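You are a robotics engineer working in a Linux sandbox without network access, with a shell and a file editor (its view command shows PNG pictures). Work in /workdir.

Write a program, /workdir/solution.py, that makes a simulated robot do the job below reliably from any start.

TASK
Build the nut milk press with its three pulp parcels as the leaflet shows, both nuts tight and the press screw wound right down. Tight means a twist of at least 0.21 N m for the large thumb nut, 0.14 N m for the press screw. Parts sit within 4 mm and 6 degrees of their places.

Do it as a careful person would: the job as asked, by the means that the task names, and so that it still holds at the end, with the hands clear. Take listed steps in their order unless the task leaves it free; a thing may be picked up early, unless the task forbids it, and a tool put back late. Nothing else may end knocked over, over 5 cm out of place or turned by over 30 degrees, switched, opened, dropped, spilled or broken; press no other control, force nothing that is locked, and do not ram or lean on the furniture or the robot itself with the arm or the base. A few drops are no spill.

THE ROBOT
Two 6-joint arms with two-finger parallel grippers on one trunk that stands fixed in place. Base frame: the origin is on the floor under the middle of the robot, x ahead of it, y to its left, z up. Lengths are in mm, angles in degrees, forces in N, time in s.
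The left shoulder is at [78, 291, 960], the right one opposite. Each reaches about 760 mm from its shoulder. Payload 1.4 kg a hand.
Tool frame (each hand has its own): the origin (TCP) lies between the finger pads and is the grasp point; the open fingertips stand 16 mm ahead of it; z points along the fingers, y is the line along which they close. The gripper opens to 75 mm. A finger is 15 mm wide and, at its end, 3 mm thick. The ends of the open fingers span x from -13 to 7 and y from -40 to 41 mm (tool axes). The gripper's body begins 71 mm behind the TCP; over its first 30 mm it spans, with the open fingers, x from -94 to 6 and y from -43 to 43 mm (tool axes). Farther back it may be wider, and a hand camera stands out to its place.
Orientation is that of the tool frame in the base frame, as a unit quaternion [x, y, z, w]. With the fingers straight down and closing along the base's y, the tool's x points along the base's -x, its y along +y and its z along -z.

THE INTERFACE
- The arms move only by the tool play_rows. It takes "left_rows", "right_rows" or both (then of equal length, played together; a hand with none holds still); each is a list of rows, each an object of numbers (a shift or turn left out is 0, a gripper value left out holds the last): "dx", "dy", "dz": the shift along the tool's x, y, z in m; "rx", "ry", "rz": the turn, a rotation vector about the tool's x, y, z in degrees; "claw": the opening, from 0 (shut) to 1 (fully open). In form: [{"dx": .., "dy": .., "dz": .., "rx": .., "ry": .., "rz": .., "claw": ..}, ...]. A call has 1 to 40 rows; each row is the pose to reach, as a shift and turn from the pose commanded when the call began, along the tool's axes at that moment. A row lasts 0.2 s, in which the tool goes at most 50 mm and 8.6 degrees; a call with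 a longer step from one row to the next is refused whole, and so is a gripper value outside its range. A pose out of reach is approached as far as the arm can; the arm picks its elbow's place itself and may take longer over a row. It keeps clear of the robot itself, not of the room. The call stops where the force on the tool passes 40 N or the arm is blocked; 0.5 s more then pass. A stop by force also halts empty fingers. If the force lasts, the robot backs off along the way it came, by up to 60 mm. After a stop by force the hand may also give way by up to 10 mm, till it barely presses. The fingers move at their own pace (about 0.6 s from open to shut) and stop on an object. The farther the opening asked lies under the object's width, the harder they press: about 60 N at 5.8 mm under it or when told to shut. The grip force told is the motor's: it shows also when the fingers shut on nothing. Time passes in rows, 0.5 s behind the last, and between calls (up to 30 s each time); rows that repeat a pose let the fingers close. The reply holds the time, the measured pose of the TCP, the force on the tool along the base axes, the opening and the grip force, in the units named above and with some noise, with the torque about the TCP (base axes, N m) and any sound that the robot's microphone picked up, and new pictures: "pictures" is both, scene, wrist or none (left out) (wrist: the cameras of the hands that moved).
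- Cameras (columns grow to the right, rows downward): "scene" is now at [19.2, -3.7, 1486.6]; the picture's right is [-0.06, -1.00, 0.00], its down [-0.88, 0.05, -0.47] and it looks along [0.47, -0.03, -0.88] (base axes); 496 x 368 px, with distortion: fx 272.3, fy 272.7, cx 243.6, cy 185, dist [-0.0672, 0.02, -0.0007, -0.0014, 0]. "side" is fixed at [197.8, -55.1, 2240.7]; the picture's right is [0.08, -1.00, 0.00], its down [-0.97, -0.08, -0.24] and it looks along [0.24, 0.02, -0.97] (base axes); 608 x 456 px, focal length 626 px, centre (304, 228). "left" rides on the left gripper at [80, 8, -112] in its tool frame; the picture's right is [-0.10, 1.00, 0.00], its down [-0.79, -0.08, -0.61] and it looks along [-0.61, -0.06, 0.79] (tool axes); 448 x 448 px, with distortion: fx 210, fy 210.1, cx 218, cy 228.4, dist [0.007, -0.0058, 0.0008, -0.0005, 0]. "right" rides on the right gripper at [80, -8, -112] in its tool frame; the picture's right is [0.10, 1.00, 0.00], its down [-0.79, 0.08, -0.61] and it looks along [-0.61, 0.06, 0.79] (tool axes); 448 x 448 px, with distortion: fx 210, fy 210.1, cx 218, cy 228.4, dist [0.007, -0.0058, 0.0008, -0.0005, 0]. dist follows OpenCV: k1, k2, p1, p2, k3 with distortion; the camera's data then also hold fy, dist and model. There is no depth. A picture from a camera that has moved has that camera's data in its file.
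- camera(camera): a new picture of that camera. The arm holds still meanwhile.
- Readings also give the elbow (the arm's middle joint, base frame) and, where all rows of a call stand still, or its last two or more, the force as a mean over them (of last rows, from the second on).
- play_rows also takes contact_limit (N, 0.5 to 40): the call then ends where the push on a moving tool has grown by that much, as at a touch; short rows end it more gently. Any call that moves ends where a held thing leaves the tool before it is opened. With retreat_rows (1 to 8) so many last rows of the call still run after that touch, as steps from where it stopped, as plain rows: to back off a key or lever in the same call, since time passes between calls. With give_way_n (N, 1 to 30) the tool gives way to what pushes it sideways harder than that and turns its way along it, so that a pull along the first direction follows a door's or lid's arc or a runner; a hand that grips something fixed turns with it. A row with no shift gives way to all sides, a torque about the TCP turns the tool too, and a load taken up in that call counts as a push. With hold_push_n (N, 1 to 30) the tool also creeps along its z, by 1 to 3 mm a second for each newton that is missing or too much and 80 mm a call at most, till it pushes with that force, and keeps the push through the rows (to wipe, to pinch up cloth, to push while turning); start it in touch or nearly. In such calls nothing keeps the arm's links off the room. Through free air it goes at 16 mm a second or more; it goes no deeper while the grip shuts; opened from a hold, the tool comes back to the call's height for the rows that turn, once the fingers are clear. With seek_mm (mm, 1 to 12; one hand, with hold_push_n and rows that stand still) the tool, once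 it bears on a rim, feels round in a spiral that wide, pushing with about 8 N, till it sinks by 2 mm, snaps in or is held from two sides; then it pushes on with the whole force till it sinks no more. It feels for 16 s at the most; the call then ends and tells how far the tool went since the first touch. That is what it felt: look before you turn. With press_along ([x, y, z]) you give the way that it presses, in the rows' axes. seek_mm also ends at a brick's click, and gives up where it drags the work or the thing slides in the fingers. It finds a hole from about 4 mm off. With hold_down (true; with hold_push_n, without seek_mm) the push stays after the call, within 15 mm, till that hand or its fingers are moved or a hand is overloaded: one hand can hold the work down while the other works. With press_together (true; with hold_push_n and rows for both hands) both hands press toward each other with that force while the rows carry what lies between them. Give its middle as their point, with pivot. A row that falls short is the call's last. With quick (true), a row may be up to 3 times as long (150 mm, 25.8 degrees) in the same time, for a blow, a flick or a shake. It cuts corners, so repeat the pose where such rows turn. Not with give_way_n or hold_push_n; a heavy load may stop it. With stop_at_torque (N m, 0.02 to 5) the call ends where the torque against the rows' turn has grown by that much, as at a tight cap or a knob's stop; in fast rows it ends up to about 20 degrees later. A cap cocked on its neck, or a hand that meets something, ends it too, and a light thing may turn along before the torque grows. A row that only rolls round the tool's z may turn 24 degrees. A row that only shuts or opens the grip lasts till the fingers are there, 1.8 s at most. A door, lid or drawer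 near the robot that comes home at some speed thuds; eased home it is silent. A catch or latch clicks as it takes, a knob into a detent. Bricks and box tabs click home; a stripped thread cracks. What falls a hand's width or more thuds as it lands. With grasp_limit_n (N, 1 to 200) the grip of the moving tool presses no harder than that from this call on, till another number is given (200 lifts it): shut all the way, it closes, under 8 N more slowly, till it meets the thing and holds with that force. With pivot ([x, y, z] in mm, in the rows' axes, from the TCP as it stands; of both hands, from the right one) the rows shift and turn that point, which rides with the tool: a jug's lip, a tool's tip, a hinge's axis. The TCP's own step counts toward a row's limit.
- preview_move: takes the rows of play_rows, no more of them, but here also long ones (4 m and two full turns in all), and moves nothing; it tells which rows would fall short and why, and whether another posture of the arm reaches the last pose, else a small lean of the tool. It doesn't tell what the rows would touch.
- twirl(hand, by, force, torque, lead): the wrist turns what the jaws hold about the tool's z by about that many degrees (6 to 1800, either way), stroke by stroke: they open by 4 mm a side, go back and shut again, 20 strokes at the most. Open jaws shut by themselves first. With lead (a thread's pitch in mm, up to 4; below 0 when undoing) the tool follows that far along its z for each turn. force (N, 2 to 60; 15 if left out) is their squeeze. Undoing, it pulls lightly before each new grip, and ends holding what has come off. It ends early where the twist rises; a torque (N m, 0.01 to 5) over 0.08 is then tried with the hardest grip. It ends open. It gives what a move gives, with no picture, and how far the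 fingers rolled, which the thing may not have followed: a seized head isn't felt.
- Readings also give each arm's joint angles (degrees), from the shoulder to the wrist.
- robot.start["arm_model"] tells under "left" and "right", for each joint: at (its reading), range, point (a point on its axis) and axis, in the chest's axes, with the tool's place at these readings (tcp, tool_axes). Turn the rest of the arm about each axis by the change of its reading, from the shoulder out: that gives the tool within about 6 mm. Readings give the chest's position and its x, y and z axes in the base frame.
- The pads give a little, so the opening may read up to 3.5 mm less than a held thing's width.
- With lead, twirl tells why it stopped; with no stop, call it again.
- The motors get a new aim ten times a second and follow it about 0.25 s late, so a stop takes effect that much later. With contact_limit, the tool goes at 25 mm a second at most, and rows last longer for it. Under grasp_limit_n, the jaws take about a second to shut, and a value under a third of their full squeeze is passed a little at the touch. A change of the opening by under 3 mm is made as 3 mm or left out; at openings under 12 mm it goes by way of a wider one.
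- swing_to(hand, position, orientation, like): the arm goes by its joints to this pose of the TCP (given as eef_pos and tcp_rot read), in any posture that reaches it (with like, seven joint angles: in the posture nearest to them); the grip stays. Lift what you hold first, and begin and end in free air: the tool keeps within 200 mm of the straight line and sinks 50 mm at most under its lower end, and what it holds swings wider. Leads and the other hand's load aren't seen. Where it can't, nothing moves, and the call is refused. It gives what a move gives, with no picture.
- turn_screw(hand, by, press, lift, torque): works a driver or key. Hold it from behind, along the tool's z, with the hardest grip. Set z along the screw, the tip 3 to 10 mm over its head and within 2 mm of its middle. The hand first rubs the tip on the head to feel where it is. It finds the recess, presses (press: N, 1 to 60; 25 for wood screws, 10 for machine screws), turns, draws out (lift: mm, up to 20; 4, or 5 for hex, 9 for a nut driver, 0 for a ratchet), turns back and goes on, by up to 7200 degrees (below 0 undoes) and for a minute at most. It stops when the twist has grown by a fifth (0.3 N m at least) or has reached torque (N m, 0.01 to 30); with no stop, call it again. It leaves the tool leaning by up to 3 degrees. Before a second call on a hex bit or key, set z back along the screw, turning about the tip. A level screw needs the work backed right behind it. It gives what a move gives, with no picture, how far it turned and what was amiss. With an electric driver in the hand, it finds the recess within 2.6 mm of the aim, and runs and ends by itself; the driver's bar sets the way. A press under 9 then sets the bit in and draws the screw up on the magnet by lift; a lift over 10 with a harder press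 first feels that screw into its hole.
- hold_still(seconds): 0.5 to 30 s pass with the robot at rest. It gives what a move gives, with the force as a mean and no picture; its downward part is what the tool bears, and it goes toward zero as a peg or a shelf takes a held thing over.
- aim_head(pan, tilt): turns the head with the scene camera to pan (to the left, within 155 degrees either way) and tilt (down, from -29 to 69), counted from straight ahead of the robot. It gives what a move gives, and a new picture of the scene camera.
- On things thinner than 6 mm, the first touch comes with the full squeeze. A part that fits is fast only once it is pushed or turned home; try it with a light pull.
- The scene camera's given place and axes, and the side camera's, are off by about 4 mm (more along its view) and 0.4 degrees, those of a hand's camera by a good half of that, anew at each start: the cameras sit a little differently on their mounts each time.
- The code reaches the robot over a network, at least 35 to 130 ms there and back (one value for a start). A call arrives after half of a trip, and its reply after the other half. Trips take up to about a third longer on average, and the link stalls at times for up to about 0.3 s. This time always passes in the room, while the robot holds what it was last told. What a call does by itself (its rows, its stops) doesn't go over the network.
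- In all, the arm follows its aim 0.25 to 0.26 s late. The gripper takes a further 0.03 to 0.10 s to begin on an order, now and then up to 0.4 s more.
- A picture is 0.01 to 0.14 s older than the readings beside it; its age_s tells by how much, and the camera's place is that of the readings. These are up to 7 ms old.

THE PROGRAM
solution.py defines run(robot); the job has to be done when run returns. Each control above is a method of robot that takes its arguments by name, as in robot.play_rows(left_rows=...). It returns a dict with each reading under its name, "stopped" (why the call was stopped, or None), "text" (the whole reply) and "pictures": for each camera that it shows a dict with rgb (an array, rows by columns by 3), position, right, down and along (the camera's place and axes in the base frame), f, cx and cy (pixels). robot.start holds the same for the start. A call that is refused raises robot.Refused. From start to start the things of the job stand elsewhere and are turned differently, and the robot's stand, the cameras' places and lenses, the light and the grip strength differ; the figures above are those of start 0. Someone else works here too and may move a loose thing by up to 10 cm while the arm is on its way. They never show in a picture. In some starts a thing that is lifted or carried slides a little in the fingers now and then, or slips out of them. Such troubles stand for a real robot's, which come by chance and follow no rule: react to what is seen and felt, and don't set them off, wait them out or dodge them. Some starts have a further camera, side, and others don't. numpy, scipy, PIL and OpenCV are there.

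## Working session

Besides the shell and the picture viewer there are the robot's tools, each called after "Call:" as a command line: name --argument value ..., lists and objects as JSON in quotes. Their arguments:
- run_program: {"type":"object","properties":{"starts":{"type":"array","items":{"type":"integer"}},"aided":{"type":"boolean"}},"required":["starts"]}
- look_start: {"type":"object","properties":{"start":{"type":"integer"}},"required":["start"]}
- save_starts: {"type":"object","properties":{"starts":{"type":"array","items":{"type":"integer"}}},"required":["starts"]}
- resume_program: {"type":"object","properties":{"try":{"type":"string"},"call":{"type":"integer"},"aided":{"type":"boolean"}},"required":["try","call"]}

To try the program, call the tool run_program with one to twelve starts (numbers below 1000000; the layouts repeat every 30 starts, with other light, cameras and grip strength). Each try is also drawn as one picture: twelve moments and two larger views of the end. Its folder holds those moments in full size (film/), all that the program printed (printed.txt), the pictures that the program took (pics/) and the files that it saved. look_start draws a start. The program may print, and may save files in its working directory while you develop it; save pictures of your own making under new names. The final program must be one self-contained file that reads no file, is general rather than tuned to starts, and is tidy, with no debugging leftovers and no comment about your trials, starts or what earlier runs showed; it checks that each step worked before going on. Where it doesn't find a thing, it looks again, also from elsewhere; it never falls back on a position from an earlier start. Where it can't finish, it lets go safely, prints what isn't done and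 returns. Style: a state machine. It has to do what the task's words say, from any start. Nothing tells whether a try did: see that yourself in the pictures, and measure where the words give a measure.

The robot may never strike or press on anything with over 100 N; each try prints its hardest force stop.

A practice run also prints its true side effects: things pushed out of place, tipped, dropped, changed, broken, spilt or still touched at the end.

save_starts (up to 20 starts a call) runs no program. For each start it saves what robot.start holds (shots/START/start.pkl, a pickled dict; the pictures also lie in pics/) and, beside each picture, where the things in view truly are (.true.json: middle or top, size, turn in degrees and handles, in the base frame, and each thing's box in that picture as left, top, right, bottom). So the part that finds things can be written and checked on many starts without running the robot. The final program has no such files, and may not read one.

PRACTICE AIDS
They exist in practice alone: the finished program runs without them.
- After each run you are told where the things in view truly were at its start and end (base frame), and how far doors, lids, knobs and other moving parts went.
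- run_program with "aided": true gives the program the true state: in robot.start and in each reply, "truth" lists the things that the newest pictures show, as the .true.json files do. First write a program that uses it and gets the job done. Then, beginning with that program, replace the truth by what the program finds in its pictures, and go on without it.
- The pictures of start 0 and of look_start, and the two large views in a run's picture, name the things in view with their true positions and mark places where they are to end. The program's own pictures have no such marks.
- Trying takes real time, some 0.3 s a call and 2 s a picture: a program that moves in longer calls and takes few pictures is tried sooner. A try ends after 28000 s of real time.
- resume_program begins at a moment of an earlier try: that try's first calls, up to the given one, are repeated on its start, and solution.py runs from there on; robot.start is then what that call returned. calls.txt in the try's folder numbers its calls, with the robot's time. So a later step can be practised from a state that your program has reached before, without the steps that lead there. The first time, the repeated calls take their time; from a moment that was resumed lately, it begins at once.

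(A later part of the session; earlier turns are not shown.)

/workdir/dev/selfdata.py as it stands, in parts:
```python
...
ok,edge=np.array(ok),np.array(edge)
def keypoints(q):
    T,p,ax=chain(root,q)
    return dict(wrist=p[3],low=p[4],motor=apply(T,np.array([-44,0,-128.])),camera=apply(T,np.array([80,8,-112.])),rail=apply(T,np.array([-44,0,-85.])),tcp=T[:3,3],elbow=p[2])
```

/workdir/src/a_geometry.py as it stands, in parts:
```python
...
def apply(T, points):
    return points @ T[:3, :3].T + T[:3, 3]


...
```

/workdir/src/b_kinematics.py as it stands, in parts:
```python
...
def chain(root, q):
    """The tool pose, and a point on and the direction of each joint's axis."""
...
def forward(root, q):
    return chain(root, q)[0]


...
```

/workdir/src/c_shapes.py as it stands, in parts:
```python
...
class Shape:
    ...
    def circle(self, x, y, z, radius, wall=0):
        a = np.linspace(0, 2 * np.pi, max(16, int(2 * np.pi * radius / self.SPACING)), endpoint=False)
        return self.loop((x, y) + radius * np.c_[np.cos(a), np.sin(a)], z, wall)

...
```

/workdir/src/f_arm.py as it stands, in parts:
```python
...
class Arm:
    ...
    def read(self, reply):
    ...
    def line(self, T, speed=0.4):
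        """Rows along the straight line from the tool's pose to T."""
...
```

```bash
cd /workdir && cat src/f_arm.py src/g_plan.py
```

```text
# ------------------------------------------------------------------ moving an arm

class Trouble(Exception):
    """A step didn't work; it may be tried again."""


class Arm:
    """Drives one arm by its joints, making up for their friction and for the errors of their readings."""
    # Errors: the arm's foot, the joints' zeros, their give under load, the tool, and what is left at the present pose.
    PRIOR = np.array([9, 9, 3, 0.5, 0.6, 0.7, 1, 1, 1, 2.8, 2.8, 2.8, 0.01, 0.1, 0.12, 0.3, 0.3, 0.3,
                      1.2, 1.2, 2, 0.4, 0.4, 0.4, 0.8, 0.8, 0.8, 0.25, 0.25, 0.25])
    PULSE_GAIN = np.array([1.0, 1.2, 1.3, 0.7, 0.7, 0.6])

    def __init__(self, robot, world, name):
        self.robot, self.world, self.name = robot, world, name
        self.side = 1 if name == 'left' else -1
        self.root = np.array([60.0, 300.0 * self.side, 960.0])
        self.mount, self.calibrated = camera_mount(self.side), False
        self.errors, self.slots = np.zeros(len(self.PRIOR)), world.allot(self.PRIOR)
        self.errors[15:17] = 0.67
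        self.both = [self]
        self.friction, self.sag = FRICTION.copy(), SAG.copy()
        self.threshold = np.tile(1.5 * FRICTION, (2, 1))
        self.held, self.grasp, self.q = None, None, np.zeros(6)
        self.read(robot.start)
        self.aim, self.last_seen_from = self.q.copy(), self.q.copy()

    def station(self, reach, heading, height, tilt=0.0, roll=0.0):
        """A tool pose given from the arm's foot; heading and roll count outward."""
        heading *= self.side
        return tool(np.r_[self.root[:2] + reach * rot('z', heading)[:2, 0], height], heading, tilt, roll * self.side)

    def read(self, reply):
        r = reply[self.name + '_joint angles']
        q = np.array([-self.side * r[0], r[1], r[3], r[4], self.side * (r[5] - 90), -self.side * r[6]])
        J = np.radians(jacobian(self.root, q)[:3] * 1000)
        miss = reply[self.name + '_eef_pos'] - forward(self.root, q)[:3, 3]
        q += J.T @ np.linalg.solve(J @ J.T + 4 * np.eye(3), miss)
        self.q = np.clip(self.q, q - PLAY, q + PLAY)
        self.opening, self.squeeze = reply[self.name + '_opening'], reply[self.name + '_gripper_force']
        self.reply = reply

    # -- the true pose

    def true_pose(self, q, errors=None):
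        e = self.errors if errors is None else errors
        T, points, axes = chain(self.root, q)
        centres = np.array([(points[1] + points[2]) / 2, (points[2] + points[3]) / 2, points[4], apply(T, np.array([-44, 0, -90.0]))])
        weights = np.array([0.0137, 0.0098, 0.0069, 0.0069]) * (np.arange(6)[:, None] < (2, 3, 5, 6))
        levers = weights @ centres - weights.sum(1)[:, None] * points
        load = levers[:, 0] * axes[:, 1] - levers[:, 1] * axes[:, 0]
        bent = forward(np.zeros(3), q + e[6:12] + e[12:18] * load)
        return shifted(twist(e[:6]) @ bent @ twist(e[18:24] + e[24:]), self.root)

    def camera_derivatives(self, q):
        back = inv(self.true_pose(q) @ self.mount)
        return np.array([untwist(back @ self.true_pose(q, self.errors + 0.01 * unit) @ self.mount) * 100
                         for unit in np.eye(len(self.errors))]).T

    def age_errors(self, q):
        """What the error model left over at the last picture holds the less, the farther the arm has gone since."""
        keep = 0.9 * np.exp(-np.linalg.norm(q - self.last_seen_from) / 40)
        self.last_seen_from = q
        local, cov = slice(self.slots.stop - 6, self.slots.stop), self.world.cov
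        self.errors[-6:] *= keep
        cov[local] *= keep
        cov[:, local] *= keep
        cov[local, local] += np.diag(self.PRIOR[-6:] ** 2 * (1 - keep ** 2))

    def doubt(self):
        """Allows for a tool that is farther off than the error model can explain."""
        local = slice(self.slots.stop - 6, self.slots.stop)
        self.world.cov[local, local] += np.diag(self.PRIOR[-6:] ** 2 * 12)

    @property
    def pose(self):
        return self.true_pose(self.q)

    def solve(self, T, margin=0.0, rounds=2):
        """The readings at which the tool truly is at T; None if it can't get there."""
        q = inverse(self.root, T)
        for share in (0.02, 0.05):
            if q is None:
                q = inverse(self.root, shifted(T, share * (self.root - T[:3, 3])))
        if not within_limits(q, -8):
            return None
        for _ in range(rounds):
            q = inverse(self.root, T @ inv(self.true_pose(q)) @ forward(self.root, q))
            if q is None:
                return None
        return q if within_limits(q, margin) else None

    def reachable(self, T):
        """The pose T; if that lies just beyond the arm's reach, it is leant outward and drawn in a little."""
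        outward, across = rot('z', bearing(T[:3, 3] - self.root))[:, :2].T
        poses = (pose(twist(np.r_[0, 0, 0, -across * min(slack, 4)])[:3, :3] @ T[:3, :3], T[:3, 3] - outward * max(slack - 4, 0))
                 for slack in (0, 1, 2, 3, 4, 8, 12, 16, 20))
        return next((U for U in poses if self.solve(U) is not None), T)

    # -- rows

    def rows(self, aims, claw=None):
        back = inv(forward(self.root, self.aim))
        rows = []
        for aim in aims:
            step = untwist(back @ forward(self.root, aim)) * (0.001, 0.001, 0.001, 1, 1, 1)
            rows.append(dict(zip(('dx', 'dy', 'dz', 'rx', 'ry', 'rz'), step.tolist())))
            if claw is not None:
                rows[-1]['claw'] = float(np.clip(claw / 75, 0, 1))
        return rows

    def send(self, aims, claw=None, **options):
        """Gives the motors these aims, one for each row."""
        steps, last = [], self.aim
        for aim in np.clip(aims, JOINT_LOW - (1.5, 1.5, 8, 1.5, 1.5, 1.5), JOINT_HIGH + 1.1):
            distance, angle = gap(forward(self.root, last), forward(self.root, aim))
            n = int(max(distance / 46, angle / 8)) + 1
            steps += [last + (aim - last) * (i + 1) / n for i in range(n)]
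            last = aim
        for i in range(0, len(steps), 40):
            part = steps[i:i + 40]
            self.read(self.robot.play_rows(**{self.name + '_rows': self.rows(part, claw)}, **options))
            self.aim = part[-1]
            if self.reply['stopped'] or any('out of reach' in key for key in self.reply):
                self.aim, why = self.q.copy(), self.reply['stopped']
                if not why:
                    self.jump(self.q)
                raise Trouble(f'the {self.name} arm was stopped: {why or "out of reach"}')

    def jump(self, q):
        """Goes to q in free air by an absolute command, after which the motors' aim is known."""
        T = forward(self.root, q)
        self.read(self.robot.swing_to(hand=self.name, position=T[:3, 3].tolist(), orientation=quaternion(T[:3, :3]).tolist()))
        self.aim = q.copy()

    def push(self, force, q=None):
        """How much further the aims must lie for the tool to exert this force (N, room axes)."""
        return jacobian(self.root, self.q if q is None else q)[:3].T @ force / STIFFNESS

    def balance(self, q):
        """The aims that hold the arm and its load at q without leaning on the friction."""
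        return q + self.sag + (self.push((0, 0, PARTS[self.held.kind].weight), q) if self.held else 0)

    def lead(self, goals):
        """Aims that make the joints pass through the goals in spite of their friction, and each joint's last way."""
        at, aim, way, aims = self.q, self.aim, np.zeros(6), []
        for goal in goals:
            moves = np.abs(goal - at) > STILL + PLAY
            way = np.where(moves, np.sign(goal - at), way)
            aim = np.where(moves, self.balance(goal) + way * self.friction, aim)
            at = np.where(moves, goal, at)
            aims.append(aim)
        return aims, way

    def follow(self, goals, claw=None, free=False, **options):
        """Passes through the goals. Where it ends in free air, what it misses by refines friction and sag."""
        aims, way = self.lead(goals)
        travelled = np.abs(goals[-1] - goals[max(0, len(goals) - 6)]) > 1
        self.send(aims + aims[-1:], claw, **options)
        if free:
            miss = np.clip(goals[-1] - self.q, -0.8, 0.8) * travelled
            self.sag += 0.12 * miss
            self.friction = np.clip(self.friction + 0.12 * miss * way, 0.5 * FRICTION, 1.7 * FRICTION)

    def relax(self, claw=None, rows=1, **options):
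        """Puts every aim in the middle of its joint's friction, so that nothing creeps or presses."""
        self.send([self.balance(self.q)] * rows, claw, **options)

    def grip(self, opening, **options):
        """Moves the fingers alone and waits for them."""
        self.send([self.aim], opening, **options)
        for _ in range(4):
            before = self.opening
            self.send([self.aim])
            if abs(self.opening - before) < 0.5:
                break

    def pulse(self, change):
        """Moves joints by less than they slip when pulled steadily."""
        before, middle, way = self.q, self.balance(self.q), (change > 0).astype(int)
        moves = np.abs(change) > STILL
        size = moves * np.sign(change) * (self.threshold[way, range(6)] + np.abs(change) / self.PULSE_GAIN)
        self.send([middle + size, middle + moves * change])
        missing = np.clip((change - (self.q - before)) * np.sign(change), -0.5, 0.3) / self.PULSE_GAIN
        self.threshold[way, range(6)] += 0.6 * moves * missing
        self.threshold = np.clip(self.threshold, FRICTION, 2.5 * FRICTION)

    def trim(self, T, tolerance):
        """Works the tool into the pose T by pulses."""
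        goal, misses = self.solve(T), []
        for _ in range(4):
            misses.append(gap(self.pose, T)[0])
            if goal is None or gap(self.pose, T)[0] < tolerance:
                break
            self.pulse(goal - self.q)
        trace('     trim', np.array(misses), gap(self.pose, T)[0])

    def pace(self, corners, speed=1.0):
        """Rows along straight stretches of joint space, easing out at the end."""
        dense = [corners[0]]
        for a, b in zip(corners, corners[1:]):
            n = int(np.abs(b - a).max() / 4) + 1
            dense += [a + (b - a) * (i + 1) / n for i in range(n)]
        poses = [forward(self.root, q) for q in dense]
        times = np.cumsum([0] + [max(np.max(np.divide(gap(A, B), (40, 7))), 1e-6) / speed for A, B in zip(poses, poses[1:])])
        n = int(times[-1]) + 2
        share = np.r_[0.4, np.ones(n - 2), 0.5, 0.15]
        moments = np.cumsum(share) / share.sum() * times[-1]
        return list(np.array([np.interp(moments, times, column) for column in np.array(dense).T]).T)

    def line(self, T, speed=0.4):
        """Rows along the straight line from the tool's pose to T."""
        start = self.pose
        n = int(np.max(np.divide(gap(start, T), (10, 3)))) + 1
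        corners = [self.solve(between(start, T, (i + 1) / n)) for i in range(n)]
        if any(q is None for q in corners):
            raise Trouble(f'the {self.name} arm does not reach along a line')
        return self.pace([self.q] + corners, speed)

    # -- looking

    def view(self):
        """A new picture of the hand's camera."""
        view = View(self.robot.camera(camera=self.name)['pictures'][self.name])
        view.q, view.opening = self.q, self.opening
        return view

    def take_in(self, view):
        pieces = [piece - (0, 0, 1) for piece in finger_pieces(view.opening)] + [box_corners(box) + (0, 0, 4) for box in PALM]
        view.blank([apply(inv(self.mount), piece) for piece in pieces], 2)
        self.world.observe(view, self, view.q)
        return view

    def look(self):
        return self.take_in(self.view())

    def find_mount(self, views):
        """Finds the camera's place on the hand from the open fingers, which are the same in all these views."""
        view = views[0]
        shared = view.smooth
        view.smooth = np.median([each.smooth for each in views], axis=0).astype(np.float32)
        prior, shift = np.diag([2.0, 2.0, 4, 0.15, 0.15, 0.15]) ** 2, np.zeros(6)
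        for spread in (None, 2, 1.5, 1.2, 1, 0.8, 0.8):
            view.T = camera_mount(self.side) @ twist(shift)
            edges = Edges(view, finger_outline(view.opening), np.eye(4), masked=False)
            uv, moves, _ = edges.linearise(inv(view.T))
            if spread is None:
                shift = best_shift(view, uv, edges.normals, moves, prior)
            else:
                offsets, trust = edges.match(uv, spread)
                shift = np.linalg.solve(np.linalg.inv(prior) + moves.T @ (moves * trust[:, None]),
                                        moves.T @ (trust * (offsets + moves @ shift)))
        self.mount, self.calibrated, view.smooth = camera_mount(self.side) @ twist(shift), True, shared


# ------------------------------------------------------------------ keeping clear, and choosing grasps

class Hold:
    """A way to pinch a part: at (x, y), the jaws moving across the given directions, the tips down to low."""

    def __init__(self, x, y, directions, width, low, high, cost=0.0, final=True):
        self.x, self.y, self.directions, self.width, self.low, self.high = x, y, directions, width, low, high
        self.cost, self.final = cost, final        # final: good enough for setting it on the press


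class Part:
    def __init__(self, weight, squeeze, holds):
        self.weight, self.squeeze, self.holds = weight, squeeze, holds


def along(places, width, low, high):
    return [Hold(x, 0, [0], width, low, high, abs(x) / 2, abs(x) <= 40) for x in sorted({*places, *np.negative(places)})]


def around(width, low, high):
    return [Hold(0, 0, [0], width, low, high)]


PARTS = {
    'cup': Part(0.4, 20, around(55, 20, 36)),
    'sieve': Part(0.4, 20, around(57, 13, 24)),
    'pan': Part(1.5, 200, [Hold(0, -67, [90, 270], 20, 1, 11)]
                + [Hold(x, y, [90, 270], 2, 4, 17, 30, False) for x in (-69, 69) for y in (-30, 0, 30)]
                + [Hold(x, y, [0, 180], 2, 4, 17, 30, False) for x in (-40, 40) for y in (-47, 47)]),
    'short rack': Part(0.4, 200, along([0, 15, 22, 30, 50], 56, 2, 10)),
    'parcel': Part(0.6, 5, along([0, 10, 18, 25], 52, 2.5, 16)),
    'rack': Part(0.5, 200, along([0, 10, 20, 35, 60, 85], 56, 0.5, 8)),
    'board': Part(1.0, 200, along([0, 10, 20, 35, 60, 85], 56, 1, 11)),
    'block': Part(0.2, 30, around(36, 7, 16)),
    'bar': Part(1.5, 200, along([0, 20, 40, 70], 34, 2, 14)),
    'collar': Part(0.2, 30, around(22, 1, 8)),
    'nut': Part(0.5, 30, around(30, 5.5, 15)),
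    'screw': Part(0.5, 30, around(43, 39, 53)),
}
TILTS = (0, 8, -8, 15, -15, 22, -22, 30, -30, 38, 45, 50, 55)


class Grasp:
    """The tool's pose in a part's frame, leaning about the line along which the jaws close."""

    def __init__(self, hold, direction, tilt):
        self.hold, self.tilt = hold, tilt
        self.opening = min(72, hold.width + 22)
        self.cost = hold.cost + abs(tilt) / 3 + (tilt / 10) ** 2
        R = tool((0, 0, 0), direction, tilt)[:3, :3]
        pad = R @ (-1.5, 0, 16 - (hold.high - hold.low) / 2)
        lowest = min((R @ (x, 0, 16))[2] for x in FINGER[0, 1:3])
        self.T = pose(R, (hold.x - pad[0], hold.y - pad[1], hold.low - lowest))

    def as_held(self, thing):
        grasp = copy(self)
        grasp.T = inv(thing.T)
        return grasp


GRASPS = {kind: sorted((Grasp(hold, direction, tilt) for hold in part.holds for direction in hold.directions for tilt in TILTS),
                       key=lambda grasp: grasp.cost) for kind, part in PARTS.items()}


def turns(kind, T):
    """The poses that look the same as T."""
    return [T @ flat(0, 0, 0, yaw) for yaw in np.arange(0, 360, SHAPES[kind].period or 15)]


def grid_in(box, step):
    axes = [np.linspace(low, high, int((high - low) / step) + 2) for low, high in box]
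    points = np.array(np.meshgrid(*axes)).reshape(3, -1).T
    return points[((points == box[:, 0]) | (points == box[:, 1])).any(1)]


def finger_points():
    points = []
    for z in np.r_[16:-20:-3, -20:-68:-6]:
        x0, x1, thick = (np.interp(-z, -FINGER[:, 0], column) for column in FINGER[:, 1:].T)
        points += [(x, y, z) for x in np.linspace(x0, x1, int((x1 - x0) / 7) + 2) for y in np.linspace(0, thick, int(thick / 12) + 2)]
    return np.array(points)


# Room to keep beside and under the fingers, the hand and the axis of the arm.
TIGHT = (2, -1), (4, 3), (36, 34)
EASY = (2, -1), (12, 8), (36, 34)
NARROW = (4, 6), (4, 5), (36, 34)
ROOMY = (12, 14), (14, 14), (46, 46)


class Obstacles:
    """Height maps of the scene, widened by several margins."""
    CELL, CORNER, CELLS = 2.0, np.array([-300.0, -1000.0]), (700, 1050)
    FINGER = finger_points()
    CAMERA = grid_in(np.array([[-12, 12], [-12, 12], [-22, 2]], float), 11)
    PALM = np.vstack([grid_in(PALM[0], 10), grid_in(np.array([[-10, 70], [-8, 8], [-130, -118]], float), 10)])

    def __init__(self, world, without=(), extra=()):
        self.wall = world.wall
        self.prisms = [(box_corners([(-300, 135), (-450, 450), (0,)])[:, :2], 895.0),
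                       (box_corners([(-300, 1100), (self.wall, 1100), (0,)])[:, :2], 2000.0)]
        self.prisms += [(outline, TABLE + 330) for outline in world.leaflet]
        for shape, T in [(thing.shape, thing.T) for thing in world.known if not thing.arm and thing not in without] + list(extra):
            self.prisms += [(corners[:, :2], corners[:, 2].max()) for corners in shape.pieces(T)]
        self.prisms.sort(key=lambda prism: prism[1])
        self.maps = {}

    def heights(self, points, margin):
        if margin not in self.maps:
            heights = self.maps[margin] = np.full(self.CELLS, TABLE, np.float32)
            for outline, top in self.prisms:
                hull = cv2.convexHull(np.round((outline - self.CORNER)[:, ::-1] / self.CELL * 16).astype(np.int32))
                cv2.fillConvexPoly(heights, hull, float(top), shift=4)
                cv2.polylines(heights, [hull], True, float(top), max(1, int(2 * margin / self.CELL)), shift=4)
        i = np.clip(np.round((points[:, :2] - self.CORNER) / self.CELL), 0, np.subtract(self.CELLS, 1)).astype(int)
        return self.maps[margin][i[:, 0], i[:, 1]]

    def above(self, points, margin, clearance):
        return (points[:, 2] >= self.heights(points, margin) + clearance).all()

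    def allow(self, arm, q, opening, margins=TIGHT, load=None, T=None):
        """Whether fingers, hand, forearm and load are clear at q."""
        T = arm.true_pose(q) if T is None else T
        half = self.FINGER + (0, opening / 2, 0)
        if not self.above(apply(T, np.vstack([half, half * (1, -1, 1)])), *margins[0]):
            return False
        if not self.above(apply(T, np.vstack([self.PALM, apply(arm.mount, self.CAMERA)])), *margins[1]):
            return False
        if load and not self.above(apply(T @ load.T, load.shape.surface), *margins[0]):
            return False
        _, points, axes = chain(arm.root, q)
        balls = [points[2] + (points[3] - points[2]) * share for share in np.linspace(0, 1, 8)]
        balls += [points[4], points[4] - 58 * axes[4], apply(T, np.array([-44, 0, -128.0]))]
        return points[3:, 1].max() < self.wall - 95 and self.above(np.array(balls), *margins[2])


def strain(q):
    """A cost that grows near the joints' limits."""
    return np.sum(np.maximum(0, (5, 5, 20, 8, 12, 16) - room_of(q)) ** 2) / 20 + abs(q[5]) / 30 + abs(q[4]) / 10


def best_pose(arm, obstacles, grasp, places, rise, snug=False):
    """The cost and the best of these poses of a part at which the arm can hold it so and lift it straight up."""
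    found = []
    for T in places:
        q = inverse(arm.root, T @ grasp.T)
        if within_limits(q, -3):
            found.append((strain(q), T))
    opening, best = grasp.hold.width + 10 if snug else grasp.opening, None
    for _, T in sorted(found, key=lambda each: each[0]):
        q, high = (arm.solve(raised(T @ grasp.T, height), 1.5, rounds=1) for height in (0, rise))
        if q is not None and high is not None:
            cost = max(strain(q), strain(high) / 2)
            if obstacles.allow(arm, q, opening, EASY, T=T @ grasp.T):
                return cost, T
            if not best and obstacles.allow(arm, q, opening, T=T @ grasp.T):
                best = cost + 25, T
    return best


def route(arm, obstacles, goal, opening):
    """Corners in joint space that lead to the goal: up from both ends, swung and drawn in as far as needed, and across."""
    tucked = inverse(arm.root, tool(arm.root + (290, 0, 85), 0, 12))

    def passable(a, b):
        n = int(np.max(np.abs(b - a) / (2, 2, 3, 5, 6, 8))) + 1
        return all(obstacles.allow(arm, a + (b - a) * i / n, opening, margins, arm.held) for i in range(n + 1))

    def exits(q):
        climb, found = [q], []
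        while len(climb) < 13 and (top := arm.solve(raised(arm.true_pose(q), 20 * len(climb)), rounds=1)) is not None:
            climb.append(top)
        for n in sorted({*range(0, len(climb), 2), len(climb) - 1}):
            for swing in swings:
                path = climb[:n + 1] + [climb[n] + (swing, 0, 0, 0, 0, 0)]
                inner = last = climb[n]
                for share in (0, 0.3, 0.6, 1):
                    last, inner = inner, path[-1] + share * (tucked - path[-1]) * (0, 1, 1, 1, 1, 0)
                    if not passable(last, inner):
                        break
                    found.append((20 * n + 300 * share + 10 * abs(swing), path + [inner]))
        return found

    for margins, swings in ((ROOMY, [0]), (ROOMY, [-12, 0, 12]), (NARROW, [-12, 0, 12])):
        if passable(arm.q, goal):
            return [arm.q, goal]
        outs, backs = exits(arm.q), exits(goal)
        for _, out, back in sorted(((a + b, out, back) for a, out in outs for b, back in backs), key=lambda pair: pair[0]):
            if passable(out[-1], back[-1]):
                return out + back[::-1]
    raise Trouble(f'no way for the {arm.name} arm')


def options(arm, obstacles, grasps, places, rise, snug=False, most=None):
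    """The cheapest of these grasps with which the arm holds a part at one of the places, as {grasp: (cost, place)}."""
    found = {}
    if min(np.linalg.norm(T[:2, 3] - arm.root[:2]) for T in places) < 790:
        for grasp in grasps:
            best = best_pose(arm, obstacles, grasp, places, rise, snug)
            if best:
                found[grasp] = (grasp.cost + best[0], best[1])
                if len(found) == most:
                    break
    return dict(sorted(found.items(), key=lambda item: item[1][0]))


def covered(outlines):
    """The cells of the chart that lie within these convex outlines."""
    mask = np.zeros(Chart.CELLS, np.uint8)
    for outline in outlines:
        cv2.fillConvexPoly(mask, np.int32((outline - Chart.CORNER)[:, ::-1] / Chart.CELL * 16), 1, shift=4)
    return mask > 0


def distances(free):
    return cv2.distanceTransform(np.uint8(free), cv2.DIST_L2, 5) * Chart.CELL


class Floor:
    """How far each spot of the table is from the nearest thing, kept outline or edge."""

    def __init__(self, world, without=(), kept=()):
        outlines = [thing.shape.footprint(thing.T) for thing in world.things if not thing.arm and thing not in without]
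        self.room = distances(np.pad(world.table & ~covered(outlines + list(kept)), 1))[1:-1, 1:-1]

    def spots(self, kind):
        """Free places for a part, and the least and the mean room round each."""
        shape = SHAPES[kind]
        xy = np.mgrid[200:760:14, -420:860:14].reshape(2, -1).T
        xy = xy[self.room[Chart.cell(xy)] > shape.size[:2].min() / 2 + 14]
        places = np.array([flat(x, y, TABLE, yaw) for x, y in xy for yaw in range(0, int(shape.period) or 1, 15)]).reshape(-1, 4, 4)
        outline = shape.outline
        points = np.einsum('nij,kj->nki', places[:, :2, :2], np.c_[outline.real, outline.imag]) + places[:, None, :2, 3]
        room = self.room[Chart.cell(points.reshape(-1, 2))].reshape(len(places), len(outline))
        free = room.min(1) > 17
        return places[free], room[free].min(1), room[free].mean(1)
```

```bash
cd /workdir && cat src/b_kinematics.py dev/selfdata.py dev/x.py dev/t_self.py dev/load.py dev/harness.py dev/mk.py
```

```text
# ------------------------------------------------------------------ arm kinematics

UPPER_ARM, FOREARM, WRIST_LINK = 264.0, np.array([245.0, 0.0, 60.0]), 74.0
SHOULDER = np.array([20.0, 0.0, 0.0])
WRIST_TO_TCP = np.array([44.0, 0.0, 166.3])
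JOINT_LOW = np.array([-135.0, -85, 41, -86, -86, -116])       # the elbow is unsteady when it is straighter
JOINT_HIGH = np.array([135.0, 115, 172, 85.7, 86, 116])
STIFFNESS = np.radians([80.0, 80, 80, 10, 10, 10])            # N m per degree
FRICTION = np.array([0.35, 1.6, 1.0, 1.25, 1.15, 0.8])        # how far each joint trails its aim
SAG = np.array([0.0, -0.25, -0.3, 0.0, 0.0, 0.0])
PLAY = np.array([0.11, 0, 0, 0, 0.05, 0])                     # half the slack between a motor and its link
STILL = np.array([0.03, 0.03, 0.03, 0.05, 0.06, 0.12])        # steps too small to bother a joint with


def chain(root, q):
    """The tool pose, and a point on and the direction of each joint's axis."""
    R = rot('z', q[0])
    points, axes = [root, root + R @ SHOULDER], [R[:, 2]] + 3 * [R[:, 1]]
    R = R @ rot('y', q[1])
    points.append(points[-1] + UPPER_ARM * R[:, 2])
    R = R @ rot('y', q[2] - 90)
    points.append(points[-1] + R @ FOREARM)
    R = R @ rot('y', q[3] - 90)
    points += 2 * [points[-1] - WRIST_LINK * R[:, 2]]
    axes.append(R[:, 0])
    R = R @ rot('x', q[4]) @ DOWN @ rot('z', q[5])
    axes.append(R[:, 2])
    return pose(R, points[-1] + R @ WRIST_TO_TCP), np.array(points), np.array(axes)


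def forward(root, q):
    return chain(root, q)[0]


def jacobian(root, q):
    """Tool shift (m) and turn (rad) for one radian of each joint."""
    T, points, axes = chain(root, q)
    return np.vstack([np.cross(axes, T[:3, 3] - points).T / 1000, axes.T])


def inverse(root, T):
    """Joint angles of the elbow-up posture; None beyond the arm's length."""
    wrist = T[:3, 3] - T[:3, :3] @ WRIST_TO_TCP - root
    swing = bearing(wrist)
    R = rot('z', -swing) @ T[:3, :3]
    side = np.degrees(np.arcsin(np.clip(R[1, 2], -1, 1)))
    pitch = np.degrees(np.arctan2(-R[0, 2], -R[2, 2]))
    roll = bearing(((rot('y', pitch) @ rot('x', side) @ DOWN).T @ R)[:, 0])
    out = np.hypot(wrist[0], wrist[1]) - SHOULDER[0] + WRIST_LINK * np.sin(np.radians(pitch))
    up = wrist[2] + WRIST_LINK * np.cos(np.radians(pitch))
    lower = np.linalg.norm(FOREARM)
    cosine = (out ** 2 + up ** 2 - UPPER_ARM ** 2 - lower ** 2) / (2 * UPPER_ARM * lower)
    if abs(cosine) > 1:
        return None
    bend = np.arccos(cosine)
    lift = np.degrees(np.arctan2(out, up) - np.arctan2(lower * np.sin(bend), UPPER_ARM + lower * cosine))
    elbow = np.degrees(bend + np.arctan2(FOREARM[2], FOREARM[0]))
    return np.array([swing, lift, elbow, pitch + 180 - lift - elbow, side, roll])


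def room_of(q):
    """How far each joint is from its limits. A stretched arm is unsteady with the wrist bent right down."""
    return np.minimum(q - JOINT_LOW, JOINT_HIGH - q - (0, 0, 0, 0.12 * max(0, 55 - q[2]), 0, 0))


def within_limits(q, margin=0.0):
    return q is not None and room_of(q).min() >= margin
exec(open('/workdir/dev/load.py').read())
import re,collections
root=np.array([60,300,960.]); ok,edge,why=[],[],collections.Counter()
for st in (0,1):
    for qs,text in pickle.load(open(f'/workdir/runs/022_start{st}/self.pkl','rb')):
        m=re.search(r'\(row (\d+): ([^;]*);',text); n=int(m[1])-1 if m else len(qs); why[m[2] if m else 'ok']+=1
        ok+=list(qs[:n])
        if m and n>0 and 'body' in m[2]: edge.append(qs[n])
ok,edge=np.array(ok),np.array(edge)
def keypoints(q):
    T,p,ax=chain(root,q)
    return dict(wrist=p[3],low=p[4],motor=apply(T,np.array([-44,0,-128.])),camera=apply(T,np.array([80,8,-112.])),rail=apply(T,np.array([-44,0,-85.])),tcp=T[:3,3],elbow=p[2])
exec(open('/workdir/dev/selfdata.py').read())
from scipy.optimize import minimize
def pts(q):
    T,p,ax=chain(root,q)
    return np.vstack([p[3],p[4],p[4]-58*ax[4],apply(T,np.array([[-44,0,-128.],[80,8,-112],[-80,35,-85],[-80,-35,-85],[-3,0,0],[-80,35,-55],[-80,-35,-55]])),p[1],p[2]])-root
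names='wrist low j5motor motor camera railA railB tcp fingA fingB'.split()
near=ok[[i for i in range(len(ok)) if i%2==0]]
A=np.array([pts(q) for q in near]);E=np.array([pts(q) for q in edge])
def dists(P,par):
    X0,Z0,Y0,Z1,X1,Z2,Y1=par; p=P[:,:-2]
    box=np.linalg.norm(np.maximum(p-(X0,Y0,Z0),0),axis=2)
    cyl=np.hypot(np.hypot(p[...,0],p[...,1]),np.maximum(p[...,2]-Z1,0))
    a,b=P[:,-2,None],P[:,-1,None]; t=np.clip(((p-a)*(b-a)).sum(2)/264**2,0,1); cap=np.linalg.norm(p-a-t[...,None]*(b-a),axis=2)
    foot=np.linalg.norm(np.maximum(np.abs(p*(1,1,0))+p*(0,0,1)-(X1,Y1,Z2),0),axis=2)
    return np.stack([box,cyl,cap,foot],2)
def score(par,show=False):
    lim=dists(A,par).min(0); g=(dists(E,par)-lim).reshape(len(E),-1)
    if show:
        print(np.round(par),np.percentile(g.min(1),[50,80,90,95,99,100])); n=np.bincount(g.argmin(1),minlength=40).reshape(10,4)
        for i,k in enumerate(names): print(k,lim[i].round(),n[i])
        for q,v in sorted(zip(edge.tolist(),g.min(1)),key=lambda e:-e[1])[:8]: print(np.round(q),round(v),{k:np.round(p-root).tolist() for k,p in keypoints(np.array(q)).items() if k in('camera','low','tcp')})
    return np.mean(np.clip(g.min(1),-3,40))
res=minimize(score,[75,-65,150,0,60,-40,60],method='Powell',options=dict(maxfev=500,xtol=1,ftol=.01)); score(res.x,True)
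def main(job, state):
    import re
    job.wake(); arm = job.left; job.park(job.right); robot = job.robot._r; out = []
    back = inv(forward(arm.root, arm.aim)); rng = np.random.default_rng(int(robot.start['left_eef_pos'][0] * 10)); t0 = time.time()
    while time.time() - t0 < 240 and len(out) < 900:
        heading, tilt, z = rng.uniform(-75, 85), rng.uniform(-35, 72), rng.choice([755, 775, 800, 830, 860, 900, 950, 1020])
        roll = rng.uniform(-105, 105) * (tilt < 45 or rng.random() < 0.4)
        poses = [arm.station(r + 240 * np.sin(np.radians(tilt)), heading, z, tilt, roll) for r in np.arange(340, 60, -7.0)]
        qs = [inverse(arm.root, T) for T in poses]
        keep = [i for i, q in enumerate(qs) if within_limits(q, 0)]
        if len(keep) < 5: continue
        qs = [qs[i] for i in keep if i - keep[0] == keep.index(i)]
        rep = robot.preview_move(left_rows=arm.rows(qs))
        out.append((np.array(qs), rep['text']))
        if len(out) < 4: print(rep['text'][:900])
    pickle.dump(out, open('self.pkl', 'wb')); print(len(out))
import sys,glob,json,pickle,time;sys.path.insert(0,'/workdir/dev')
for f in sorted(glob.glob('/workdir/src/*.py'))+['/workdir/dev/harness.py']: exec(compile(open(f).read(),f,'exec'))
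from plot import *
np.set_printoptions(precision=2,suppress=True,linewidth=200)
KIND={'press base':'base','catch cup':'cup','brass sieve':'sieve','drip pan':'pan','short drain rack':'short rack','pulp parcel':'parcel','long press rack':'rack','pressing board':'board','red thrust block':'block','green cross bar':'bar','steel collar':'collar','large thumb nut':'nut'}
def truth(s):
    th={}
    for f in glob.glob(f'/workdir/shots/{s%30}/pics/*.true.json'):
        for t in json.load(open(f))['things']: th[(t['name'],tuple(t['centre']))]=t
    return [(KIND[t['name']],flat(*t['centre'][:2],TABLE,t['yaw'])@flat(0,18*(t['name']=='drip pan'))) for t in th.values()]
def bright(rgb,z=2,gain=.7): return cv2.resize((255*(rgb/255.)**gain).astype(np.uint8),None,fx=z,fy=z,interpolation=cv2.INTER_CUBIC)
def overlay(view,items,z=2,gain=.7):
    im=bright(view.rgb,z,gain)
    e=cv2.resize(view.free,None,fx=z,fy=z,interpolation=0);im[(cv2.dilate(e,np.ones((2,2)))>e)]=(0,0,255)
    for sh,T in items:
        ed=Edges(view,sh,T,items)
        for p in view.pixels(apply(T,ed.points)): cv2.circle(im,tuple(np.round(((p+.5)*z-.5)*16).astype(int)),int(6*z),(0,255,255),-1,cv2.LINE_AA,4)
    return im
class Run:
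    def __init__(s,name):
        s.dir=glob.glob(f'/workdir/runs/{name}*')[0]; d=pickle.load(open(s.dir+'/log.pkl','rb')); s.log=d['log']; s.points=d['points']; s.sent=d.get('sent'); s.looked={l[0]:l for l in d['looked']}; s.calls={e[3]:e for e in s.log[1:]}
    def job(s,i):
        class R: Refused=KeyError
        return undump(s.points[i][2],R)
    def view(s,call):
        (c,p),=s.calls[call][2]['pictures'].items(); v=View(dict(p,rgb=cv2.imdecode(p['rgb'],1)))
        if call in s.looked:
            _,v.name,v.q,v.opening,v.T,v.mount,v.things=s.looked[call]
            v.blank([apply(inv(v.mount),p) for p in finger_pieces(v.opening)+[box_corners(b)+(0,0,6) for b in PALM]],2)
        return v
    def pics(s): return [c for c,e in s.calls.items() if e[2].get('pictures')]
    def show(s,call,z=1.4,over=True,crop=None):
        v=s.view(call); im=overlay(v,[(SHAPES[t[0]],t[1]) for t in v.things],z) if over and call in s.looked else bright(v.rgb,z)
        if crop: im=np.ascontiguousarray(im[int(crop[1]*z):int(crop[3]*z),int(crop[0]*z):int(crop[2]*z)])
        cv2.putText(im,str(call),(4,16),0,.6,(255,255,0),2); return im
    def rows(s,a,b,arm='left'):
        for c in range(a,b+1):
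            if c in s.calls and arm+'_eef_pos' in s.calls[c][2]:
                name,kw,rep,_=s.calls[c]; print(c,name,len(kw.get(arm+'_rows',[])),rep[arm+'_eef_pos'],[j for i,j in enumerate(rep[arm+'_joint angles']) if i!=2],rep[arm+'_force'],rep[arm+'_wrist_torque'],rep[arm+'_opening'],rep[arm+'_gripper_force'],rep['stopped'] or '')
def replay(r,upto=30):
    """The survey of a logged run, done anew."""
    class R: start=r.log[0][2]; Refused=KeyError
    J=Job(R); views={'left':[],'right':[]}
    for name,kw,rep,c in r.log[1:upto+1]:
        if name=='aim_head': J.world.search(r.view(c),head=True)
        elif name=='camera':
            arm=getattr(J,kw['camera']); v=r.view(c); v.free[2:-2,2:-2]=1; v.q,v.opening=arm.q,arm.opening; views[arm.name].append(v)
        else:
            for arm in J.arms: arm.read(rep)
    for arm in (J.right,J.left):
        arm.find_mount(views[arm.name])
        for v in views[arm.name]: J.world.search(arm.take_in(v))
    return J
def ortho(view,T,z,xr,yr,k=4):
    xs,ys=np.arange(xr[0],xr[1],1/k),np.arange(yr[1],yr[0],-1/k); X,Y=np.meshgrid(xs,ys)
    uv=view.pixels(apply(T,np.c_[X.ravel(),Y.ravel(),np.full(X.size,z)])).reshape(*X.shape,2).astype(np.float32)
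    im=cv2.remap(bright(view.rgb,1),uv[...,0],uv[...,1],cv2.INTER_CUBIC)
    for x in np.arange(np.ceil(xr[0]/10)*10,xr[1],10):
        for y in np.arange(np.ceil(yr[0]/10)*10,yr[1],10): cv2.circle(im,(int((x-xr[0])*k),int((yr[1]-y)*k)),2 if x==0 or y==0 else 1,(0,255,255),-1)
    return im
def true_things(r,c):
    return [(KIND[t['name']],flat(*t['centre'][:2],t['foot_top_z'][0],t['yaw'])@flat(0,18*(t['name']=='drip pan')),t['tilt']) for t in r.calls[c][2]['truth'] if t['name'] in KIND]
def true_on_seat(r,c,step):
    th=true_things(r,c); base=[T for k,T,_ in th if k=='base']
    if not base: return None
    seat=base[0]@step.seat; near=sorted([(np.linalg.norm(T[:3,3]-seat[:3,3]),i) for i,(k,T,_) in enumerate(th) if k==step.kind])
    if not near: return None
    _,T,tilt=th[near[0][1]]; U=inv(seat)@T
    return np.r_[U[:3,3],wrap(yaw_of(U),180) if SHAPES[step.kind].period>=180 else 0,tilt]


# ---- development harness
import sys, pickle, time, traceback, io, zlib, base64
np.set_printoptions(precision=1, suppress=True, linewidth=220)
class Logged:
    def __init__(s, robot, calls=0):
        s._r = robot; s.log = [('start', {}, robot.start)]; s.start = robot.start; s.Refused = robot.Refused; s.calls = calls; s.clock = 0
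    def __getattr__(s, name):
        f = getattr(s._r, name)
        def call(**kw):
            s.calls += 1
            rep = f(**kw); s.clock = rep.get('clock', s.clock)
            odd = {k: v for k, v in rep.items() if k not in s.start and k not in ('text', 'pictures', 'stopped') and 'mean' not in k and 'allow a' not in k and k != 'taken'}
            if odd and OUT is not sys.stdout: print('     ~', s.calls, str(odd)[:260], file=OUT)
            s.log.append((name, kw, dict(rep, pictures={c: dict(p, rgb=cv2.imencode('.png', p['rgb'])[1]) for c, p in (rep.get('pictures') or {}).items()}), s.calls)); return rep
        return call
class Saver(pickle.Pickler):
    def persistent_id(s, o):
        if isinstance(o, Logged) or (isinstance(o, type) and o.__name__ == "R"): return ('robot',)
        if isinstance(o, Shape): return ('shape', [k for k, v in SHAPES.items() if v is o][0])
        if isinstance(o, Grasp): return [('grasp', k, g.hold.x, g.hold.y, g.T.round(1).tolist()) for k, v in GRASPS.items() for g in v if g is o][0]
        if isinstance(o, type) and globals().get(o.__name__) is o: return ('class', o.__name__)
class Loader(pickle.Unpickler):
    def persistent_load(s, p):
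        if p[0] == 'robot': return s.robot
        if p[0] == 'shape': return SHAPES[p[1]]
        if p[0] == 'class': return globals()[p[1]]
        return min(GRASPS[p[1]], key=lambda g: np.abs((g.T - p[4]) * [30, 30, 30, 1]).sum())
def dump(job):
    f = io.BytesIO(); replies = [a.reply for a in job.arms]
    for a in job.arms: a.reply = {k: v for k, v in a.reply.items() if k != 'pictures'}
    Saver(f).dump(job); return zlib.compress(f.getvalue())
def undump(data, robot):
    l = Loader(io.BytesIO(zlib.decompress(data))); l.robot = robot; return l.load()
POINTS, LOOKED, ROBOT, OUT = [], [], None, sys.stdout
def note(*words):
    print(f'<{ROBOT.calls}>' if ROBOT else '', *words, flush=True)
    if OUT is not sys.stdout: print(*words, file=OUT)
def trace(*words):
    if callable(words[0]):
        job = words[0].__self__
        if ROBOT: POINTS.append((job.robot.calls, words[0].__name__, dump(job)))
        words = (f'[{len(POINTS) - 1}] {words[0].__name__} step {job.done}' + (f' call {job.robot.calls} t {job.robot.clock:.0f} real {time.time() - T0:.0f}' if ROBOT else ''),)
    print(*[f'{w:.2f}' if isinstance(w, (float, np.floating)) else w for w in words], flush=True, file=OUT)
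T0 = time.time()
_take_in = Arm.take_in
def take_in(arm, view):
    _take_in(arm, view)
    if ROBOT: LOOKED.append((view.call, arm.name, view.q, view.opening, view.T, arm.mount, [(t.kind, t.place, t.quality, bool(t.arm), t.fitted) for t in arm.world.known]))
    return view
Arm.take_in = take_in
_view, _send, SENT = Arm.view, Arm.send, {}
def view_(arm):
    view = _view(arm); view.call = ROBOT.calls; return view
def send_(arm, aims, *a, **k):
    try: _send(arm, aims, *a, **k)
    finally: SENT[ROBOT.calls] = (arm.name, np.array(aims), arm.q, arm.pose, arm.held and arm.held.place, sys._getframe(1).f_code.co_name + '<' + sys._getframe(2).f_code.co_name)
Arm.view, Arm.send = view_, send_
RESUME = None
def main(job, state): job.run(state)
def run(robot):
    global ROBOT, T0, OUT
    OUT = open('trace.txt', 'w')
    T0 = time.time(); R = ROBOT = Logged(robot, RESUME[0] if RESUME else 0)
    try:
        if RESUME:
            job = undump(base64.b64decode(RESUME[2]), R); state = getattr(job, RESUME[1])
            for step, new in zip(job.steps, leaflet()): step.__dict__.update({k: v for k, v in new.__dict__.items() if k != 'thing'})
        else: job = Job(R); state = job.wake
        main(job, state)
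    except Exception: traceback.print_exc(limit=-2)
    print('END', job.done); OUT.close()
    pickle.dump(dict(log=R.log, points=POINTS, looked=LOOKED, sent=SENT), open('log.pkl', 'wb'))
"""python dev/mk.py [RUN POINT] [extra.py]"""
import sys,glob,pickle,base64,py_compile
args=sys.argv[1:]; extra=[a for a in args if a.endswith('.py')]; args=[a for a in args if a not in extra]
s=''.join(open(f).read() for f in sorted(glob.glob('/workdir/src/*.py'))+['/workdir/dev/harness.py']+extra)
if args:
    d=glob.glob(f'/workdir/runs/{args[0]}*')[0]; calls,state,data=pickle.load(open(d+'/log.pkl','rb'))['points'][int(args[1])]
    s+=f'\nRESUME = {(calls,args[2] if len(args)>2 else state,base64.b64encode(data).decode())!r}\n'; print('resume',d.split('/')[-1],'call',calls,state)
open('/workdir/solution.py','w').write(s); py_compile.compile('/workdir/solution.py',doraise=True)
```

```bash
cd /workdir && cat > dev/x.py <<'E'
exec(open('/workdir/dev/selfdata.py').read())
print(why, len(ok), len(edge))
K=['camera','low','wrist','motor','tcp']
A={k:[] for k in K};Eg={k:[] for k in K}
for q in ok:
    d=keypoints(q)
    for k in K:A[k].append(d[k]-root)
for q in edge:
    d=keypoints(q)
    for k in K:Eg[k].append(d[k]-root)
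ims=[]
for k in K:
    a,e=np.array(A[k]),np.array(Eg[k])
    for lo,hi in ((-300,-100),(-100,-30),(-30,40),(40,300)):
        im=np.full((300,230,3),255,np.uint8)
        def px(p): return (int((p[0]+80)*0.65),int((230-p[1])*0.65))
        for g in range(-200,300,50):
            cv2.line(im,px((g,-300)),px((g,300)),(200,200,200) if g else (0,0,0),1);cv2.line(im,px((-300,g)),px((300,g)),(200,200,200) if g else (0,0,0),1)
        for p in a[(a[:,2]>lo)&(a[:,2]<=hi)]: cv2.circle(im,px(p),0,(0,160,0),-1)
        for p in e[(e[:,2]>lo)&(e[:,2]<=hi)]: cv2.circle(im,px(p),1,(255,0,0),-1)
        cv2.putText(im,f'{k} {lo}..{hi}',(2,12),0,.4,(0,0,255),1)
        ims.append(im)
im=np.vstack([np.hstack([ims[i*4+j] for i in range(5)]) for j in range(4)])
cv2.imwrite('w/a.png',im[...,::-1])
E
python dev/x.py
```

```text
Counter({"the arm would meet the robot's body": 751, 'ok': 474, 'joint 6 at its end (1 is at the shoulder)': 10, 'joint 4 at its end (1 is at the shoulder)': 1}) 33421 673
```

View /workdir/w/a.png

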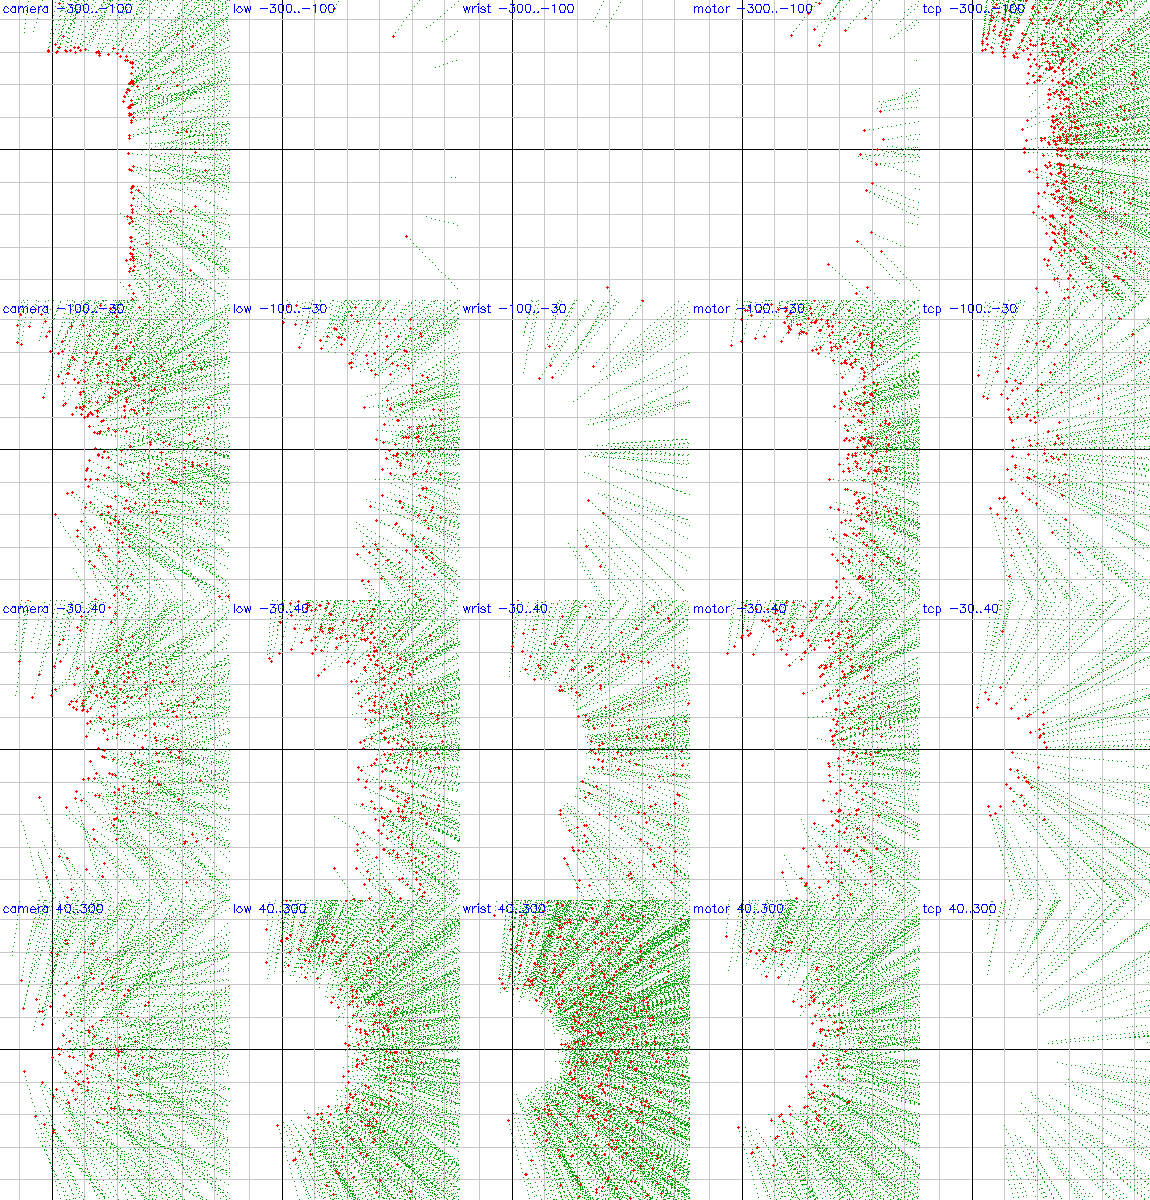

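```bash
cd /workdir && cat > dev/x.py <<'E'
exec(open('/workdir/dev/selfdata.py').read())
def pts(q):
    T,p,ax=chain(root,q)
    return np.vstack([p[3],p[4],p[4]-58*ax[4],apply(T,np.array([[-44,0,-128.],[80,8,-112],[-80,35,-85],[-80,-35,-85],[-3,38,8],[-3,-38,8],[-80,35,-55],[-80,-35,-55]])),p[1],p[2]])-root
names='wrist low j5motor motor camera railA railB tipA tipB fingA fingB'.split()
A=np.array([pts(q) for q in ok]);E=np.array([pts(q) for q in edge])
def dists(P,par):
    X0,Y0,Z0=par; p=P[:,:-2]
    box=np.linalg.norm(np.maximum(p-(X0,Y0,Z0),0),axis=2)
    cyl=np.hypot(np.hypot(p[...,0],p[...,1]),np.maximum(p[...,2]-0,0))
    a,b=P[:,-2,None],P[:,-1,None]; t=np.clip(((p-a)*(b-a)).sum(2)/264**2,0,1); cap=np.linalg.norm(p-a-t[...,None]*(b-a),axis=2)
    return np.stack([box,cyl,cap],2)
def score(par,show=False):
    lim=dists(A,par).min(0); g=(dists(E,par)-lim).reshape(len(E),-1)
    print(np.round(par),np.percentile(g.min(1),[50,80,90,95,99,100]))
    if show:
        n=np.bincount(g.argmin(1),minlength=33).reshape(11,3)
        for i,k in enumerate(names): print(k,lim[i].round(),n[i])
        for q,v in sorted(zip(edge.tolist(),g.min(1)),key=lambda e:-e[1])[:8]: print(np.round(q),round(v),{k:np.round(p-root).tolist() for k,p in keypoints(np.array(q)).items() if k in('camera','low','tcp')})
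for Z in (-140,-130,-120,-110,-100,-80): score((70,105,Z))
score((70,105,-130),True)
print(np.percentile(edge[:,2],[0,5,25,50,75,100]),ok[:,2].max())
E
python dev/x.py
```

```text
[  70  105 -140] [18.88 28.97 35.11 37.99 43.31 62.55]
[  70  105 -130] [16.82 26.32 30.81 34.24 41.36 61.94]
[  70  105 -120] [17.04 26.02 29.38 33.54 41.38 61.94]
[  70  105 -110] [17.9  28.   34.29 36.94 42.21 61.94]
[  70  105 -100] [20.64 32.55 40.   44.28 48.16 59.33]
[ 70 105 -80] [23.86 39.46 45.13 49.92 55.02 59.41]
[  70  105 -130] [16.82 26.32 30.81 34.24 41.36 61.94]
wrist [ 78. 113.  94.] [ 7  2 54]
low [ 70. 111.  94.] [1 0 2]
j5motor [16. 54. 38.] [1 0 3]
motor [ 74. 115.  95.] [9 3 0]
camera [33. 67. 48.] [130  76  23]
railA [ 54. 112.  97.] [2 0 5]
railB [ 45. 110.  91.] [1 1 0]
tipA [16. 59. 54.] [88 19 10]
tipB [15. 56. 56.] [96 11 17]
fingA [ 60. 112.  95.] [34  1  1]
fingB [ 57. 112.  95.] [60  9  7]
[ 42. -10. 153.  19.   4.  68.] 62 {'low': [143.0, 130.0, 30.0], 'camera': [45.0, 205.0, -26.0], 'tcp': [134.0, 193.0, -130.0]}
[ 46.  -1. 154.   9.   4.  56.] 59 {'low': [140.0, 145.0, 3.0], 'camera': [30.0, 189.0, -61.0], 'tcp': [126.0, 197.0, -160.0]}
[ 53.   7. 153.   7.  -2. -45.] 47 {'low': [127.0, 169.0, -18.0], 'camera': [147.0, 55.0, -90.0], 'tcp': [163.0, 154.0, -185.0]}
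[-63.  12. 130.  10.   0.   6.] 45 {'low': [140.0, -275.0, 37.0], 'camera': [122.0, -192.0, -69.0], 'tcp': [163.0, -308.0, -130.0]}
[ 39.   6. 156.   5.   3.  80.] 43 {'low': [155.0, 125.0, -24.0], 'camera': [74.0, 222.0, -74.0], 'tcp': [146.0, 185.0, -185.0]}
[ -3. -11. 160.  22.   2.  52.] 42 {'low': [157.0, -8.0, 7.0], 'camera': [102.0, 100.0, -54.0], 'tcp': [159.0, 33.0, -160.0]}
[ 27.  -8. 158.  19.   3.  54.] 41 {'low': [154.0, 80.0, 6.0], 'camera': [55.0, 150.0, -55.0], 'tcp': [140.0, 121.0, -160.0]}
[-65.  18. 123.   9.   0.   1.] 41 {'low': [140.0, -307.0, 36.0], 'camera': [117.0, -230.0, -73.0], 'tcp': [160.0, -348.0, -130.0]}
[106.22 123.26 135.73 144.44 156.61 171.8 ] 171.98393192269867
```

```bash
cd /workdir && cat > dev/x.py <<'E'
exec(open('/workdir/dev/selfdata.py').read())
ok=ok[ok[:,2]<158]; edge=edge[edge[:,2]<158]
L=np.array([[80,8,-112.],[0,0,0],[0,0,-40],[-44,0,-85],[-44,0,-128]])
A=np.array([apply(forward(root,q),L)-root for q in ok]);E=np.array([apply(forward(root,q),L)-root for q in edge])
ims=[]
for i in range(len(L)):
    im=np.full((420,300,3),255,np.uint8)
    def px(p): return (int((p[0]+20)*1.2),int((100-p[2])*1.2))
    for g in range(-300,300,50):
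        cv2.line(im,px((g,0,-300)),px((g,0,300)),(200,200,200) if g else (0,0,0),1);cv2.line(im,px((-300,0,g)),px((300,0,g)),(200,200,200) if g else (0,0,0),1)
    a,e=A[:,i],E[:,i]
    for p in a[a[:,1]<100]: cv2.circle(im,px(p),1,(0,160,0),-1)
    for p in e[e[:,1]<100]: cv2.circle(im,px(p),1,(255,0,0),-1)
    ims.append(im)
cv2.imwrite('w/a.png',np.hstack(ims)[...,::-1])
E
python dev/x.py
```

```text
(no output)
```

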